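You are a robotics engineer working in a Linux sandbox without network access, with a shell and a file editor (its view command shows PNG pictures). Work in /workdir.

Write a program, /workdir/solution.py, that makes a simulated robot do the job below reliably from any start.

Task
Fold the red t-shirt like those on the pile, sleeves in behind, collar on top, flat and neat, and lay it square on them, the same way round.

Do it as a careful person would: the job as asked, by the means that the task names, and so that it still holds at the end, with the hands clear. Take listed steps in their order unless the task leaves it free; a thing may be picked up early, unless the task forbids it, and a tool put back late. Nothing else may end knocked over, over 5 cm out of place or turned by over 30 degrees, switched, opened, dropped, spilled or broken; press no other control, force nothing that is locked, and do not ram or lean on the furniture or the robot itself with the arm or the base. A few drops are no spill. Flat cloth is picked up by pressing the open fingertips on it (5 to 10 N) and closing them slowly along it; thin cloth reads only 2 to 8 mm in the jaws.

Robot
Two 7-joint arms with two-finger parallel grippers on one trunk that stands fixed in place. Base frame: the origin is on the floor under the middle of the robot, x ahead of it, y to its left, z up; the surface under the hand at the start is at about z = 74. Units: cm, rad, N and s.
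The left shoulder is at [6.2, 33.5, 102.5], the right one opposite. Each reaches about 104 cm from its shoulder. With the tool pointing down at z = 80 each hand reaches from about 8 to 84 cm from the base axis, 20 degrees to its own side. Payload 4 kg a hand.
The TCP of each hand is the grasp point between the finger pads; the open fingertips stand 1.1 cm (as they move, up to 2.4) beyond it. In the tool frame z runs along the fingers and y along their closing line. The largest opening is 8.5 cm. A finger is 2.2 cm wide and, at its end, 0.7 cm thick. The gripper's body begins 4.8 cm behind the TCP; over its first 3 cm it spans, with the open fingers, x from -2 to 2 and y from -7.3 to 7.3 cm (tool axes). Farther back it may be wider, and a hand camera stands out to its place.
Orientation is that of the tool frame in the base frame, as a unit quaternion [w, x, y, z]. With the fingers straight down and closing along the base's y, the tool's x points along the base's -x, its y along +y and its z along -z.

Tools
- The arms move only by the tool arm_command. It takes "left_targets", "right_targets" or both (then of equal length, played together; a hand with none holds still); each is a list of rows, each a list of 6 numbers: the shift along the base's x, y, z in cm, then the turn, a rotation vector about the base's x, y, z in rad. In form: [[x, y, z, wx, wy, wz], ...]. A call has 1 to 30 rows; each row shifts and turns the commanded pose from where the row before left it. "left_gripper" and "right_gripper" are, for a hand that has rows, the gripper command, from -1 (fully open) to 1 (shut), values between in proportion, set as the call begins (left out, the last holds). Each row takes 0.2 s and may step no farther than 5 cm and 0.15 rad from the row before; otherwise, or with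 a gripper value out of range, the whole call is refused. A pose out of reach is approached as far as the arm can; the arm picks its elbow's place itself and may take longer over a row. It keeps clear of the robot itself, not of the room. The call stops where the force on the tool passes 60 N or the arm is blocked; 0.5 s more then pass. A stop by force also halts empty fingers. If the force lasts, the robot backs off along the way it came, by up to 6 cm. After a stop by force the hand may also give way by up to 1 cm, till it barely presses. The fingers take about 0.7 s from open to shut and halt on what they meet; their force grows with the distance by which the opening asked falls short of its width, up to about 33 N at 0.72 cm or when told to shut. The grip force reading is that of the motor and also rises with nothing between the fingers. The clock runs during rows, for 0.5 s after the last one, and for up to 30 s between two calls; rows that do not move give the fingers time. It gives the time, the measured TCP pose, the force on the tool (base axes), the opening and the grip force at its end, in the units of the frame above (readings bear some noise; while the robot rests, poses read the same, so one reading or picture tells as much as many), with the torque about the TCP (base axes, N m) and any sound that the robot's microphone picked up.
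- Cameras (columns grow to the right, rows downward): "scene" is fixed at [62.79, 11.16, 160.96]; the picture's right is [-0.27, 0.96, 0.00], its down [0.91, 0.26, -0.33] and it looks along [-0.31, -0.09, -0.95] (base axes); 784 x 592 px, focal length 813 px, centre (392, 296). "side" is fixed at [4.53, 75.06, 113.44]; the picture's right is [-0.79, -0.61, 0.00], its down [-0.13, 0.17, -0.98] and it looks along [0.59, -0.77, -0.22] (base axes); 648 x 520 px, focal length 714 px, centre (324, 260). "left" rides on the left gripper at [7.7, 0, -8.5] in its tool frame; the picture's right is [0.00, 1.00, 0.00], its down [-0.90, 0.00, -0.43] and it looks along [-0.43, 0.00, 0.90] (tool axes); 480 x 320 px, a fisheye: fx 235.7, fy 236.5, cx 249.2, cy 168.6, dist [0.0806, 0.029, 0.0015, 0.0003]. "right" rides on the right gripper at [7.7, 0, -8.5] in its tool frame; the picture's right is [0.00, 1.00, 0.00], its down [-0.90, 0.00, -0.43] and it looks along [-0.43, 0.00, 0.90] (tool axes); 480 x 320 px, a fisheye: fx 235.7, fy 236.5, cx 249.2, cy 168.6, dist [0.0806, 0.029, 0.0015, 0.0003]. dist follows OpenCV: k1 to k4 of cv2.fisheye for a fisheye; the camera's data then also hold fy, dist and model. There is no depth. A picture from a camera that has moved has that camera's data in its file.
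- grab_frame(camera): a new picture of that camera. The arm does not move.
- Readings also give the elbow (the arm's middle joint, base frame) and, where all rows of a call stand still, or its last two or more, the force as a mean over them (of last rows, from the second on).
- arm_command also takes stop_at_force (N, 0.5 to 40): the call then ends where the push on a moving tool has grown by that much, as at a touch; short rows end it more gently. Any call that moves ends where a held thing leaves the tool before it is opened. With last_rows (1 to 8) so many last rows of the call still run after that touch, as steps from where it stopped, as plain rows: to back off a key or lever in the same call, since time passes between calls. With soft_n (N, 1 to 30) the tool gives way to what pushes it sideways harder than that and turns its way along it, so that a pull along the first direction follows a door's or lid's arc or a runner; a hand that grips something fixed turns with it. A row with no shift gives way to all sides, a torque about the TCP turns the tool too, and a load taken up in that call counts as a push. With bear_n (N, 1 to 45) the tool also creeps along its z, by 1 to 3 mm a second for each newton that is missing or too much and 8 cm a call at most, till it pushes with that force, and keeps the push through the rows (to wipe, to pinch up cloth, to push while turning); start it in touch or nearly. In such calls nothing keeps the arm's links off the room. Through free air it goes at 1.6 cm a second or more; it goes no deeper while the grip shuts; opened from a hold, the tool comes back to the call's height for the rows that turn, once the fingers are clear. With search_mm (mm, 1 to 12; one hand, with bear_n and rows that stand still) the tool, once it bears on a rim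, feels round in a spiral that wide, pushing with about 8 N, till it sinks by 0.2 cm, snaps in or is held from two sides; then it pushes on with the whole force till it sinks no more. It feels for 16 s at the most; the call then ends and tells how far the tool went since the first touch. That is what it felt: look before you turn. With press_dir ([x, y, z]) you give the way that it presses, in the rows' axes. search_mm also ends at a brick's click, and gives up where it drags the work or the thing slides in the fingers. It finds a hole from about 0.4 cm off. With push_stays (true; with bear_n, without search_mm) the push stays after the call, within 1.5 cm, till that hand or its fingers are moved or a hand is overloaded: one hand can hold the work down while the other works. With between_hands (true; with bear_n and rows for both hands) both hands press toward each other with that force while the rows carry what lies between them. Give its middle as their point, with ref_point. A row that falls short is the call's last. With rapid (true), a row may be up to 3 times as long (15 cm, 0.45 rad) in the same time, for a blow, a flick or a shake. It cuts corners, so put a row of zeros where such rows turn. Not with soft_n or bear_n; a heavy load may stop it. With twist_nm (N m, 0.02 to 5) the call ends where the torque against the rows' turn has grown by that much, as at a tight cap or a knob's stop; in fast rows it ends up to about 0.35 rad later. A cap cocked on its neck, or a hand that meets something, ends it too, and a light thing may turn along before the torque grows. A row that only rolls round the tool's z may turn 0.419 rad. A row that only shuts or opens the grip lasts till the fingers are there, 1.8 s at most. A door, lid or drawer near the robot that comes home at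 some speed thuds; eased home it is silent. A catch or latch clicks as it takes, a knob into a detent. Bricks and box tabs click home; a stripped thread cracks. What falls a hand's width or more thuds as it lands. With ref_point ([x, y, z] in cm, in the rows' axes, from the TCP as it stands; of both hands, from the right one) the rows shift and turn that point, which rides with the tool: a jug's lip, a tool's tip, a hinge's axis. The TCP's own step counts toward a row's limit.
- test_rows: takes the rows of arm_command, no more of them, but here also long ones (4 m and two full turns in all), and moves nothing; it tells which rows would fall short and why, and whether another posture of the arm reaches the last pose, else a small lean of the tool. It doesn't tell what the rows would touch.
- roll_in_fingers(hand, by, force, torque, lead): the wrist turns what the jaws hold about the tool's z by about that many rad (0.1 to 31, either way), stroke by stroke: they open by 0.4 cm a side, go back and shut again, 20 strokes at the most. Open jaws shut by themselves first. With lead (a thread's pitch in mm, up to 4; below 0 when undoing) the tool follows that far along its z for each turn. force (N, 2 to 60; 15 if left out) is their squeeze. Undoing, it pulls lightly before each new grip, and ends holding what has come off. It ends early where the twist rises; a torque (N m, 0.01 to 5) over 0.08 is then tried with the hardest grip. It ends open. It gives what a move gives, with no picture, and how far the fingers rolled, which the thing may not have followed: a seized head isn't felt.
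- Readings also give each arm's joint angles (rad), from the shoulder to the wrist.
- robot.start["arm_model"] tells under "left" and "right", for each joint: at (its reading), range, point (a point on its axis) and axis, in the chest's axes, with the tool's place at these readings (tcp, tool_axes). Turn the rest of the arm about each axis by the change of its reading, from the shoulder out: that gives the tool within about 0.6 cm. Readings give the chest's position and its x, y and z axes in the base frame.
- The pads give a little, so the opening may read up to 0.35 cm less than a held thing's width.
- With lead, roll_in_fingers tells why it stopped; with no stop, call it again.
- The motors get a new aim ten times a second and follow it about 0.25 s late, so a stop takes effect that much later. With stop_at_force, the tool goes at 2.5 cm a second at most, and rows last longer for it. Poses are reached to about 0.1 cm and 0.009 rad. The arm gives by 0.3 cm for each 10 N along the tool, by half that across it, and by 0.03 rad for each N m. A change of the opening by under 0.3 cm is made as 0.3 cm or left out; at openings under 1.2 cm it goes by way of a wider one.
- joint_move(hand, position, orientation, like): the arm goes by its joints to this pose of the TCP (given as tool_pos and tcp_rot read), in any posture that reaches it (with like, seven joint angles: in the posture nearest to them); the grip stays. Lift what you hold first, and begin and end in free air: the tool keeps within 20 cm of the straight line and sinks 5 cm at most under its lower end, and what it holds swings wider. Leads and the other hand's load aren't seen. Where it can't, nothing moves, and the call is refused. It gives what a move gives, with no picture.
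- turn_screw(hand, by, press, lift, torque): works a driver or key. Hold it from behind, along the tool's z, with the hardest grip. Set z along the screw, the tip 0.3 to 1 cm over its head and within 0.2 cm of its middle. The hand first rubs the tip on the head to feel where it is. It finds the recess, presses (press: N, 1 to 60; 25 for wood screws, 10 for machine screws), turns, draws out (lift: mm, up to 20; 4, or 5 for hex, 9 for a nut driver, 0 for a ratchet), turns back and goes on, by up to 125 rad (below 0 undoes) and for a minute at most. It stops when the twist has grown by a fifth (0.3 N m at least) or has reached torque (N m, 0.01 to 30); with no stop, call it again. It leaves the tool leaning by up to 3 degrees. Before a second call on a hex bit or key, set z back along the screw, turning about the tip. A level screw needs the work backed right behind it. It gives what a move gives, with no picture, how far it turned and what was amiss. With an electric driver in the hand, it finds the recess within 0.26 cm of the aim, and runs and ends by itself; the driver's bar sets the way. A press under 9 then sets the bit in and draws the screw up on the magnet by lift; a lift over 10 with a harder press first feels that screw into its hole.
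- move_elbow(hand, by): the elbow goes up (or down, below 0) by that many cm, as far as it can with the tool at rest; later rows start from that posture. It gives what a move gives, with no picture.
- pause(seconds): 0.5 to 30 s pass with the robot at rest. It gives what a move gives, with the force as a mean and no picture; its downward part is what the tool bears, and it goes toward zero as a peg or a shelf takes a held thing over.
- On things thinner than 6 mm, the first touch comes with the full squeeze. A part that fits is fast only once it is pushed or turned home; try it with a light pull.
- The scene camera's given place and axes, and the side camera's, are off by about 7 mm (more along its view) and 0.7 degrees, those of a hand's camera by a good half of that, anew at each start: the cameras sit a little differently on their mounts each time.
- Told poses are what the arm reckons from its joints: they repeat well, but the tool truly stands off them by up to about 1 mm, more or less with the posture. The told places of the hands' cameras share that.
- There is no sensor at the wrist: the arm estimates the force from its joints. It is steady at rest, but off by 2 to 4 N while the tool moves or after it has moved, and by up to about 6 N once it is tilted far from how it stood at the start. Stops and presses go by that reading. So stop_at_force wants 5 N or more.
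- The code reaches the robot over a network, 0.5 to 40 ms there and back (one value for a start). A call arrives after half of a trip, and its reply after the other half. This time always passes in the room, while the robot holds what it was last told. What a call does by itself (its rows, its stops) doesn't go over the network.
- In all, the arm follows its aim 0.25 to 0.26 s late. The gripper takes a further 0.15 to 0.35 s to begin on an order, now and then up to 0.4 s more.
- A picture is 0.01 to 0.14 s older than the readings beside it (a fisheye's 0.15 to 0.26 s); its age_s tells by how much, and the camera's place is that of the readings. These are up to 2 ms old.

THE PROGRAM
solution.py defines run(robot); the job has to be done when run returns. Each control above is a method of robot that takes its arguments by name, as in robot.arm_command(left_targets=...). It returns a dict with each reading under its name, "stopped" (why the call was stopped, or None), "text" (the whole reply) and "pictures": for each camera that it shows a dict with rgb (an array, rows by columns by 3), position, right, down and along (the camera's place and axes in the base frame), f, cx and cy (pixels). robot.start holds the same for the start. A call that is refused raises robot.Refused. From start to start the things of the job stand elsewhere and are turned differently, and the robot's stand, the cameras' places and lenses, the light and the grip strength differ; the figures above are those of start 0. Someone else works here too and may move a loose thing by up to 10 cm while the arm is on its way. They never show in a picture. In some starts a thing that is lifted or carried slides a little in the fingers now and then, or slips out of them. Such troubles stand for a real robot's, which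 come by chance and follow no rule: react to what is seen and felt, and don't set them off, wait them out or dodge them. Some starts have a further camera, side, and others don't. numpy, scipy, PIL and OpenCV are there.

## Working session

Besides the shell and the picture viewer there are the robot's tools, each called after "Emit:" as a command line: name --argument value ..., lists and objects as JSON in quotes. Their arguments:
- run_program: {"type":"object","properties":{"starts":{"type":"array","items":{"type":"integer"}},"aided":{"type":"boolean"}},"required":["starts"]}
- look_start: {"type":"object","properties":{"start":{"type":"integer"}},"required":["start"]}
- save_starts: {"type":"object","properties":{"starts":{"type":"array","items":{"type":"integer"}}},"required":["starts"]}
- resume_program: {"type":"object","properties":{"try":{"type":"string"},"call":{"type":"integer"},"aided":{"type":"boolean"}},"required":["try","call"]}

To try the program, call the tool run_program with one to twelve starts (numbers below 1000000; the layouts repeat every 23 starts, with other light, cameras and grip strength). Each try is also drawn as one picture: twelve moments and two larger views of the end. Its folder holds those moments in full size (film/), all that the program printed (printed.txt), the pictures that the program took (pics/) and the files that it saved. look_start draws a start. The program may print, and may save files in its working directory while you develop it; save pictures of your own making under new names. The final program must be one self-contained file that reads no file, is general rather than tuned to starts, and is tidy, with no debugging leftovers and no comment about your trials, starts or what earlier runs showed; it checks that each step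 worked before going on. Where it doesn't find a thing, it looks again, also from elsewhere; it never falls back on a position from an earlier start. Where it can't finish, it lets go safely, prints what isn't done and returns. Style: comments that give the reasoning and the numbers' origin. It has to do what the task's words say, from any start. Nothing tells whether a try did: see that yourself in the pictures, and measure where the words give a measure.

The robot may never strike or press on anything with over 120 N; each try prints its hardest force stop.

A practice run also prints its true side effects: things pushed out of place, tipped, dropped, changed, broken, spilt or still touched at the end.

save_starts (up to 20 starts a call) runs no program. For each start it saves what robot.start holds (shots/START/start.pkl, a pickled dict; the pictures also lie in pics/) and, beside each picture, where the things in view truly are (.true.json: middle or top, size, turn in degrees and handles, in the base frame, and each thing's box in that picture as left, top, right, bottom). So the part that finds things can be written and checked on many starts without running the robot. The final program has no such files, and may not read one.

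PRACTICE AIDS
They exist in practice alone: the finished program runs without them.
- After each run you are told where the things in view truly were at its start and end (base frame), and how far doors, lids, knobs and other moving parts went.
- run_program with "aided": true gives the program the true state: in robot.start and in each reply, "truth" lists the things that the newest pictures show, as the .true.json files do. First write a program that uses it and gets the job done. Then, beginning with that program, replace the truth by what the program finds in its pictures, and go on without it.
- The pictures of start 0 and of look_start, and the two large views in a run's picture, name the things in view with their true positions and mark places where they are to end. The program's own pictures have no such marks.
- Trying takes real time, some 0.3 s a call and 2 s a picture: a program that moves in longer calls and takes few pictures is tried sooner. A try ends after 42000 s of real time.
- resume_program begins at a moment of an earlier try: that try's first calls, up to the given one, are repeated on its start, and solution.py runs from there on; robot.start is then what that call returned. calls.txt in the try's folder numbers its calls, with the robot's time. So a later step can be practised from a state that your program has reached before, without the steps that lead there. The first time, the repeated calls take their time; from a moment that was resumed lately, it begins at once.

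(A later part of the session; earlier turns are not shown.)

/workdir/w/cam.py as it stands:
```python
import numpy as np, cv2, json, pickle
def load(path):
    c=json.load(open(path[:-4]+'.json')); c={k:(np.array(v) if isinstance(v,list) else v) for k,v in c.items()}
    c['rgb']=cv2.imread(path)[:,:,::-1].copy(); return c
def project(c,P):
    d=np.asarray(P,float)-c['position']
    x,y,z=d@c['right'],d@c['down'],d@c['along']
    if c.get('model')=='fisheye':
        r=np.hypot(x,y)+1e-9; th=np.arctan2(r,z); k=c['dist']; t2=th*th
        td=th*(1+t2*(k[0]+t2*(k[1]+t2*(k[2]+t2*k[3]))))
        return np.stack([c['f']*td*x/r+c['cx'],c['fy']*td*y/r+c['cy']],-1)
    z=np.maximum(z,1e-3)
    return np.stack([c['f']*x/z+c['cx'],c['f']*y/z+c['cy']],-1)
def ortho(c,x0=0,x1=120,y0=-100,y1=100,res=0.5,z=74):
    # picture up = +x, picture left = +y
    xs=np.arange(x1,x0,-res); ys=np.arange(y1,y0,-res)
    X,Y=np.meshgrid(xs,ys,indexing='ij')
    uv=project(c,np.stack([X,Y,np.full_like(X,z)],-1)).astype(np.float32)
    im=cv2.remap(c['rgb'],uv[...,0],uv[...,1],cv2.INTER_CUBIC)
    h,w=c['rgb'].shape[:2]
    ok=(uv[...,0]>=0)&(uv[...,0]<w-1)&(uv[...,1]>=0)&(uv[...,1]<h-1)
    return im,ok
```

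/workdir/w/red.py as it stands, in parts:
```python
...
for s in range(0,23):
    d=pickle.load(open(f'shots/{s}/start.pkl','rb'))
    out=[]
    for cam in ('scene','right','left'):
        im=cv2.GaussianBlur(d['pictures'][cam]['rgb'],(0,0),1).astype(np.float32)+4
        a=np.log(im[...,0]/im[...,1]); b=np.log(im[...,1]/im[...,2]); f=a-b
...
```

View /workdir/start0/pics/000_scene.png

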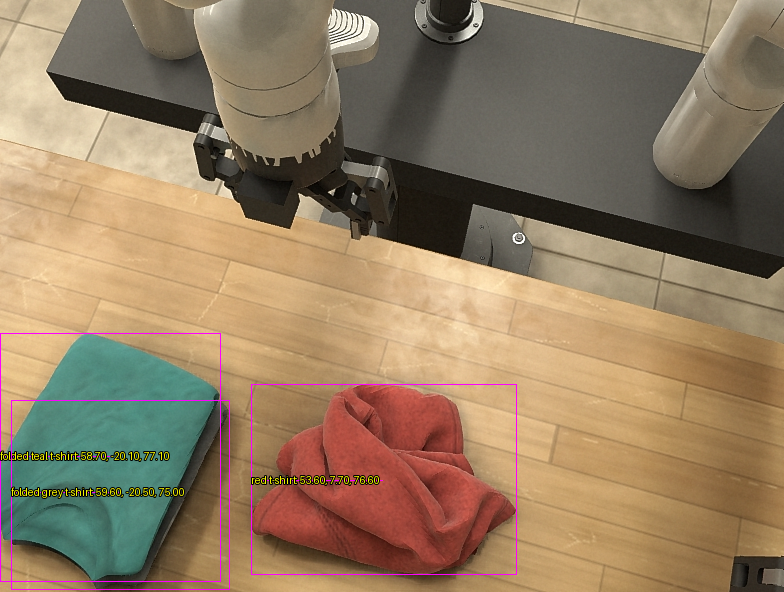

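```bash
cd /workdir; ls runs/006_start3 runs/006_start3/pics runs/006_start3/film; cat runs/006_start3/calls.txt | cut -c1-150; cat w/v6.py w/v6b.py; cat shots/3/pics/000_scene.true.json
```

```text
runs/006_start3:
calls.txt
film
film.png
pics
printed.txt
solution.py

runs/006_start3/film:
00_0s.png
01_7s.png
02_13s.png
03_21s.png
04_32s.png
05_36s.png
06_43s.png
07_48s.png
08_59s.png
09_67s.png
10_71s.png
11_71s.png

runs/006_start3/pics:
000_left.json
000_left.png
000_right.json
000_right.png
000_scene.json
000_scene.png
000_side.json
000_side.png
007_right.json
007_right.png
011_left.json
011_left.png
012_right.json
012_right.png
013_scene.json
013_scene.png
014_side.json
014_side.png
019_left.json
019_left.png
021_left.json
021_left.png
022_right.json
022_right.png
023_scene.json
023_scene.png
024_side.json
024_side.png
029_left.json
029_left.png
030_right.json
030_right.png
032_scene.json
032_scene.png
033_side.json
033_side.png
038_left.json
038_left.png
039_right.json
039_right.png
041_left.json
041_left.png
042_right.json
042_right.png
043_scene.json
043_scene.png
044_side.json
044_side.png
049_left.json
049_left.png
050_right.json
050_right.png
052_scene.json
052_scene.png
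053_side.json
053_side.png
1 6.6 s arm_command
2 8.3 s arm_command
3 9.4 s arm_command
4 12.9 s arm_command
5 12.9 s grab_frame
6 20.2 s arm_command
7 21.1 s arm_command
8 21.1 s grab_frame
9 21.1 s grab_frame
10 21.2 s grab_frame
11 21.2 s grab_frame
12 23.9 s arm_command
13 25.0 s arm_command
14 31.9 s arm_command
15 31.9 s grab_frame
16 36.2 s arm_command
17 36.2 s grab_frame
18 36.2 s grab_frame
19 36.2 s grab_frame
20 36.3 s grab_frame
21 40.0 s arm_command
22 43.2 s arm_command
23 46.1 s arm_command
24 46.1 s grab_frame
25 46.1 s grab_frame
26 48.2 s arm_command
27 48.2 s grab_frame
28 48.3 s grab_frame
29 50.8 s arm_command
30 51.9 s arm_command
31 58.6 s arm_command
32 58.6 s grab_frame
33 58.6 s grab_frame
34 61.0 s arm_command
35 61.0 s grab_frame
36 61.0 s grab_frame
37 61.0 s grab_frame
38 61.1 s grab_frame
39 64.2 s arm_command
40 66.7 s arm_command
41 68.8 s arm_command
42 68.8 s grab_frame
43 68.9 s grab_frame
44 70.9 s arm_command
45 71.0 s grab_frame
46 71.0 s grab_frame
from cam import *
import glob
rows=[]
order=[3,5,6,8,9,10,11,15,18,2,16,7]
def o(f,x0,y0):
    c=load(f); im,ok=ortho(c,x0,x0+56,y0,y0+56,0.175,74.5); im[~ok]=0
    return im[:320,:320,::-1].copy()
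ims=[]
for s in order:
    L=sorted(glob.glob(f'runs/006_start{s}/pics/*_left.png'))
    if s==3: print(L)
    for k in (-4,-1):
        im=o(L[k],33,-18); cv2.putText(im,str(s),(5,25),0,0.8,(0,255,255),2); ims.append(im)
cv2.imwrite('w/s.png',np.vstack([np.hstack(ims[i*6:i*6+6]) for i in range(4)]))
from cam import *
import glob
order=[3,5,6,8,9,10,11,15,18,2,16,7]
ims=[]
for s in order:
    f=sorted(glob.glob(f'runs/006_start{s}/pics/*_left.png'))[1]
    c=load(f); im,ok=ortho(c,38,70,-20,32,0.13,74.5); im[~ok]=0; im=im[:246,:400,::-1].copy()
    t=[l for l in open(f'runs/006_start{s}/printed.txt') if 'truth' in l][1]
    import re
    v=np.array(re.findall(r'-?\d+\.?\d*',t[t.index('[['):]),float)[:15].reshape(5,3)
    for n,p in zip(['h1','h2','s1','s2','n'],v):
        q=(int((32-p[1])/.13),int((70-p[0])/.13)); cv2.circle(im,q,2,(0,255,255),-1); cv2.putText(im,n,q,0,0.4,(0,255,255),1)
    cv2.putText(im,str(s),(5,25),0,0.8,(0,255,255),2); ims.append(im)
A=np.vstack([np.hstack(ims[i*4:i*4+4]) for i in range(3)])
ims=[]
for s,k in ((11,-1),(6,-1),(7,-3)):
    f=sorted(glob.glob(f'runs/006_start{s}/pics/*_scene.png'))[k]
    c=load(f); im,ok=ortho(c,32,85,-18,35.3,0.1,74.5); im[~ok]=0; ims.append(im[:530,:533,::-1])
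B=np.hstack(ims); B=np.pad(B,((0,0),(0,1600-B.shape[1]),(0,0)))
cv2.imwrite('w/s.png',np.vstack([A,B]))
{"time_s": 0.0, "things": [{"name": "red t-shirt", "centre": [51.0, -0.8, 76.6], "corners": [[39.8, 2.6, 74.5], [44.9, -8.8, 77.1], [61.1, -9.8, 74.7], [54.3, 10.2, 74.8]], "top_z": 81.3, "own_corners": [[52.8, -1.4, 74.1], [49.3, 4.3, 74.1], [47.1, 7.8, 74.5], [57.8, -8.0, 74.1]], "lies_open": 0.24, "neck": [50.8, 10.7, 74.1], "box": [239, 228, 429, 441]}, {"name": "folded teal t-shirt", "centre": [47.5, -30.7, 77.1], "size": [18.9, 22.9, 2.1], "yaw": -92.0, "tilt": 0, "foot_top_z": [76.1, 78.2], "box": [452, 115, 671, 304]}, {"name": "folded grey t-shirt", "centre": [48.5, -30.6, 75.0], "size": [18.9, 22.9, 2.1], "yaw": -95.0, "tilt": 0, "foot_top_z": [73.8, 76.2], "box": [445, 167, 567, 311]}]}
```

```bash
cd /workdir; python3 w/v6.py
```

```text
['runs/006_start3/pics/000_left.png', 'runs/006_start3/pics/011_left.png', 'runs/006_start3/pics/019_left.png', 'runs/006_start3/pics/021_left.png', 'runs/006_start3/pics/029_left.png', 'runs/006_start3/pics/038_left.png', 'runs/006_start3/pics/041_left.png', 'runs/006_start3/pics/049_left.png']
```

View /workdir/w/s.png

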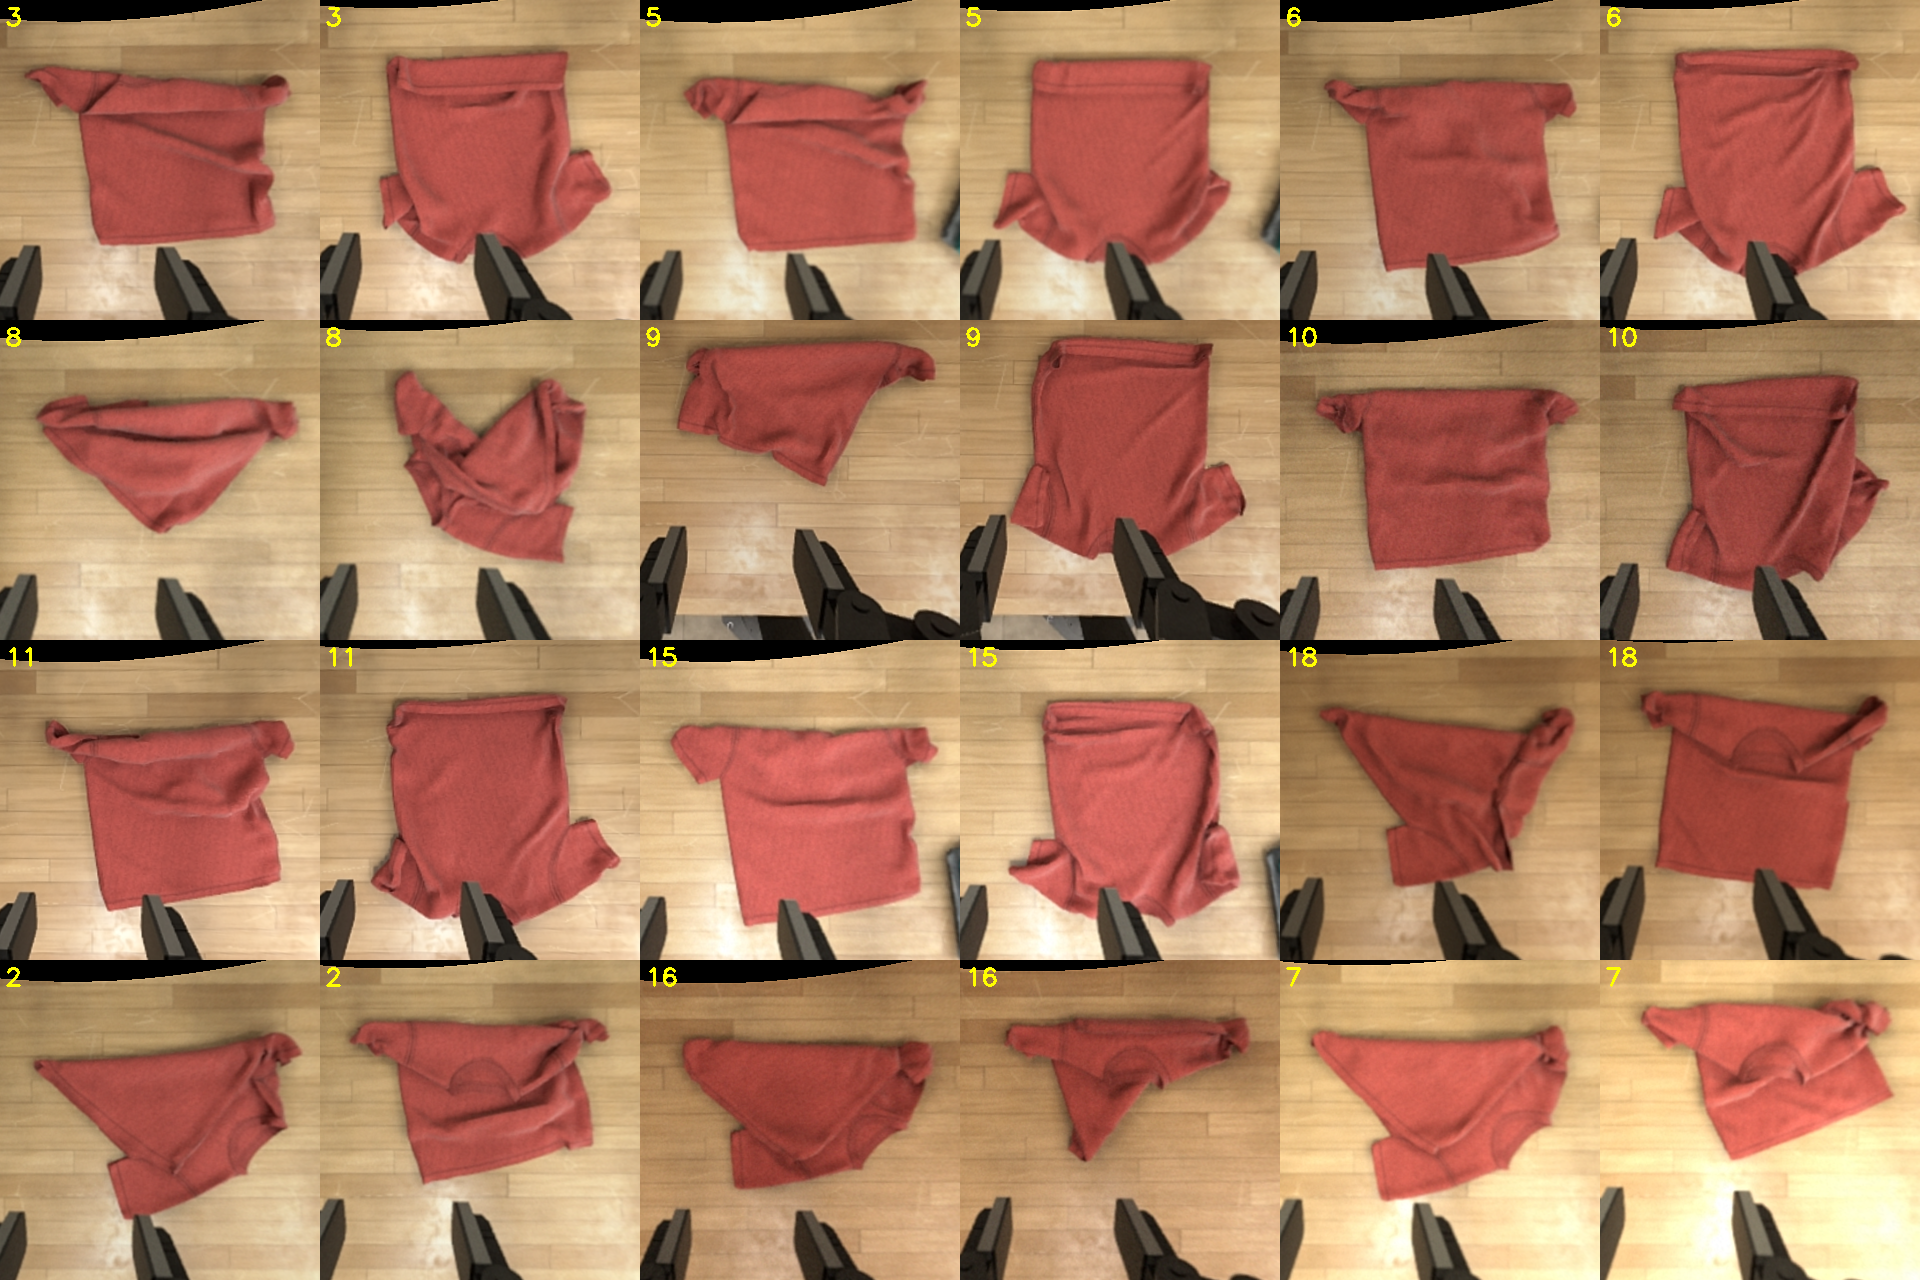

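```bash
cd /workdir; cat > w/t1.py <<'E'
from cam import *
ims=[]
for s in range(23):
    st=pickle.load(open(f'shots/{s}/start.pkl','rb'))
    out=None
    for n in ('side','scene','left','right'):
        if n not in st['pictures']: continue
        c=load(f'shots/{s}/pics/000_{n}.png'); im,ok=ortho(c,10,115,-100,100,0.625,74)
        if n in('left','right'):
            xs=np.arange(115,10,-.625); ys=np.arange(100,-100,-.625); X,Y=np.meshgrid(xs,ys,indexing='ij')
            uv=project(c,np.stack([X,Y,0*X+74],-1)); ok&=uv[...,1]<190
        if n=='side':
            xs=np.arange(115,10,-.625); ys=np.arange(100,-100,-.625); X,Y=np.meshgrid(xs,ys,indexing='ij')
            ok&=(np.stack([X,Y,0*X+74],-1)-c['position'])@c['along']>5
        if out is None: out=np.zeros_like(im)
        out[ok]=im[ok]
    out=out[:168,:320,::-1].copy()
    for x in (30,60,90): cv2.line(out,(0,int((115-x)/.625)),(12,int((115-x)/.625)),(0,255,255),1)
    for y in (-50,0,50): cv2.line(out,(int((100-y)/.625),0),(int((100-y)/.625),10),(0,255,255),1)
    cv2.putText(out,str(s),(15,20),0,0.7,(255,255,0),2); ims.append(np.pad(out,((0,2),(0,2),(0,0))))
ims+= [0*ims[0]]*2
cv2.imwrite('w/s.png',np.vstack([np.hstack(ims[i*5:i*5+5]) for i in range(5)]))
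E
python3 w/t1.py
```

```text
(no output)
```

View /workdir/w/s.png

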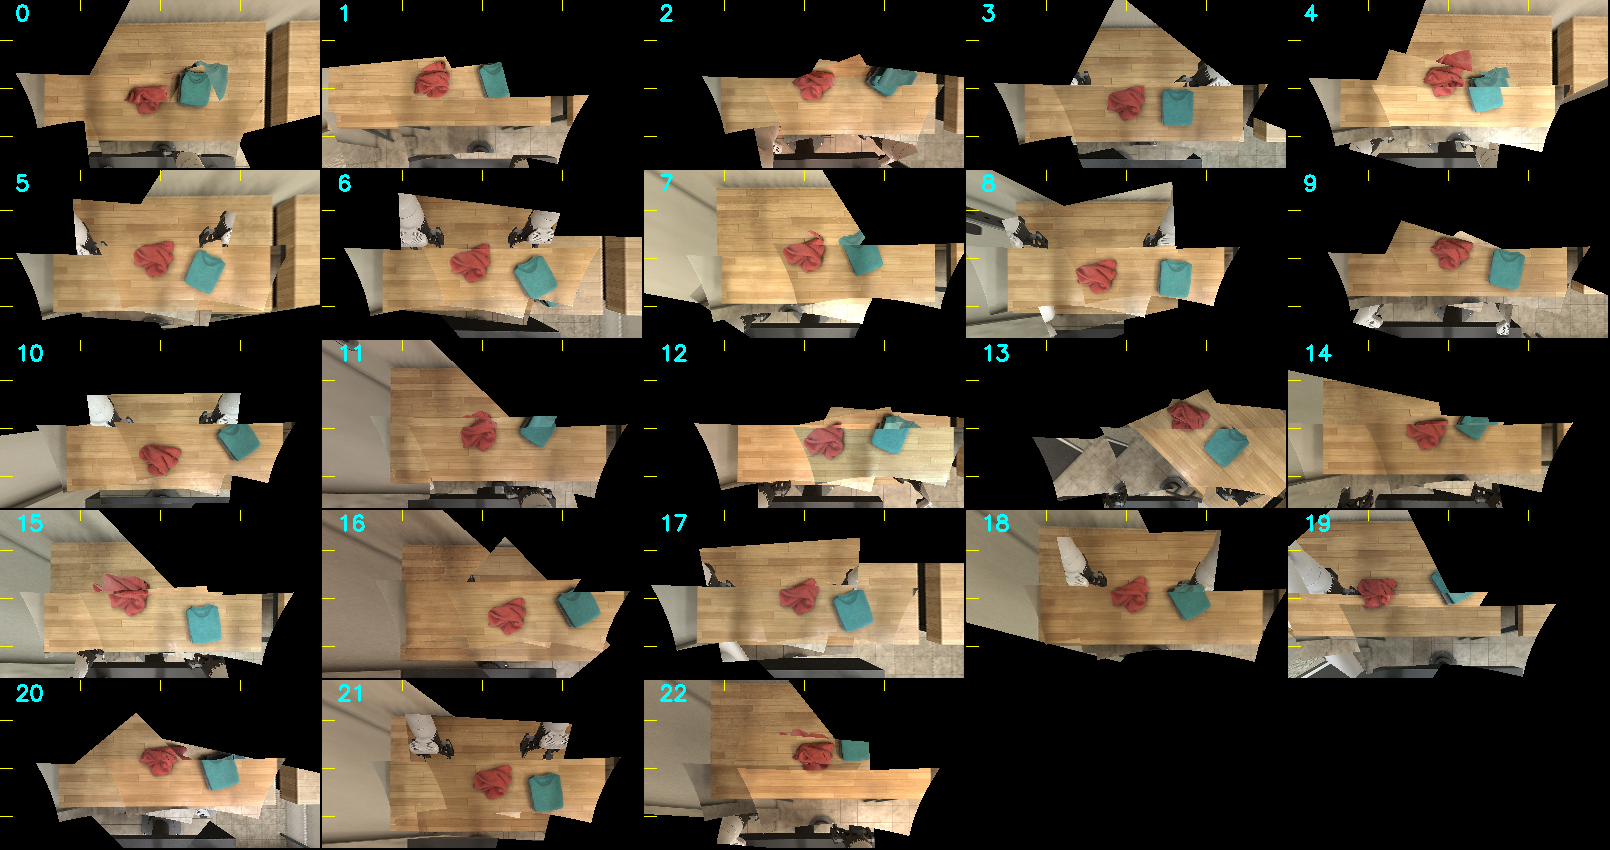

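```bash
cd /workdir; cat > w/t2.py <<'E'
from cam import *
import glob
ims=[]
for s in (3,9,21,6):
    t=json.load(open(f'shots/{s}/pics/000_scene.true.json'))['things']
    p=[x for x in t if 'teal' in x['name']]
    p=p[0]['centre']
    c=load(f'shots/{s}/pics/000_scene.png'); im,ok=ortho(c,p[0]-16,p[0]+16,p[1]-16,p[1]+16,0.08,77.5); ims.append(im[:400,:400,::-1])
for s in (3,5,9,11):
    f=sorted(glob.glob(f'runs/006_start{s}/pics/*_scene.png'))[-1]
    c=load(f); im,ok=ortho(c,30,82,-16,36,0.13,74.5); ims.append(im[:400,:400,::-1])
cv2.imwrite('w/s.png',np.vstack([np.hstack(ims[i*4:i*4+4]) for i in range(2)]))
E
python3 w/t2.py; cat runs/006_start3/pics/049_left.json; grep -h -A3 "look\]" runs/006_start3/printed.txt | cut -c1-250; python3 -c "
import pickle
s=pickle.load(open('shots/3/start.pkl','rb')); print(s.keys()); print(s['pictures']['left'].keys()); print(s['text'][:1500])"
```

```text
{"position": [60.04, 24.69, 120.54], "right": [-0.0002, -0.9987, 0.0501], "down": [-0.99, 0.0073, 0.1413], "along": [-0.1415, -0.0497, -0.9887], "f": 235.7, "cx": 249.2, "cy": 168.6, "fy": 236.5, "dist": [0.0806, 0.029, 0.0015, 0.0003], "model": "fisheye", "age_s": 0.21}[look] t=46.1 dt=2.9 rows=7 real=8  L [53.33, 24.19, 110.36] F[0.7, 1.2, 1.5] w=5.0 g=0.1 R [53.55, -4.46, 110.41] F[0.7, 1.0, 0.4] w=5.04 g=0.0
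   truth ('left', 'right') [[49.4, -9.3, 74.2], [46.5, 20.4, 74.2], [74.1, 32.8, 75.9], [71.3, -8.3, 74.6]] [74.1, 11.9, 75.2] 0.62 [65.1, 8.6, 74.9]
[clear] t=48.2 dt=2.1 rows=7 real=5  L [42.02, 48.14, 107.46] F[-0.2, 0.5, 0.8] w=5.0 g=0.0 R [42.02, -35.13, 107.5] F[2.2, 0.2, -0.2] w=5.04 g=0.1
   truth ('scene', 'side') [[49.4, -9.3, 74.2], [46.5, 20.4, 74.2], [74.1, 32.8, 75.9], [71.3, -8.3, 74.6]] [74.1, 11.9, 75.2] 0.62 [65.1, 8.6, 74.9]
--
[look] t=68.8 dt=2.1 rows=7 real=6  L [55.23, 24.13, 110.33] F[-0.5, 1.6, -0.7] w=5.04 g=0.0 R [55.39, -4.45, 110.45] F[1.1, -0.8, 0.5] w=4.96 g=0.1
   truth ('left', 'right') [[73.1, -3.5, 74.6], [73.1, 24.1, 74.6], [49.7, 27.5, 75.0], [53.6, -9.7, 75.3]] [44.1, 9.9, 74.2] 0.72 [61.7, 10.3, 74.7]
[clear] t=70.9 dt=2.1 rows=7 real=5  L [41.89, 48.12, 107.39] F[0.7, -0.7, 0.5] w=5.04 g=0.1 R [42.09, -35.09, 107.47] F[0.6, -0.5, 0.0] w=4.96 g=0.0
   truth ('scene', 'side') [[73.1, -3.5, 74.6], [73.1, 24.1, 74.6], [49.7, 27.5, 75.0], [53.6, -9.7, 75.3]] [44.1, 9.9, 74.2] 0.72 [61.7, 10.3, 74.7]
dict_keys(['stopped', 'text', 'time', 'left_tool_pos', 'left_tcp_rot', 'left_force', 'left_moment', 'left_gripper_width', 'left_gripper_force', 'left_joint angles', 'left_elbow', 'right_tool_pos', 'right_tcp_rot', 'right_force', 'right_moment', 'right_gripper_width', 'right_gripper_force', 'right_joint angles', 'right_elbow', 'chest position', 'chest axes', 'pictures', 'arm_model'])
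dict_keys(['position', 'right', 'down', 'along', 'f', 'cx', 'cy', 'fy', 'dist', 'model', 'age_s', 'rgb'])
time: 0.0
left_tool_pos: [47.36, 26.69, 103.52]
left_tcp_rot: [0.001, -0.001, 1.0, 0.0]
left_force: [0.0, 0.0, 0.0]
left_moment: [0.0, 0.0, 0.0]
left_gripper_width: 8.53
left_gripper_force: 0.0
left_joint angles: [2.409, -0.796, 1.473, 1.593, 0.794, 1.623, 2.218]
left_elbow: [28.78, 52.01, 132.41]
right_tool_pos: [42.96, -16.25, 108.42]
right_tcp_rot: [0.0, 0.0, 1.0, 0.0]
right_force: [0.0, 0.0, 0.0]
right_moment: [0.0, 0.0, 0.0]
right_gripper_width: 8.53
right_gripper_force: 0.1
right_joint angles: [-0.143, 0.312, -0.784, 1.457, 0.22, 1.461, 2.501]
right_elbow: [18.32, -35.52, 142.7]
chest position: [0.01, -0.0, 102.49]
chest axes: [[1.0, 0.0, 0.0], [0.0, 1.0, 0.0], [0.0, 0.0, 1.0]]
```

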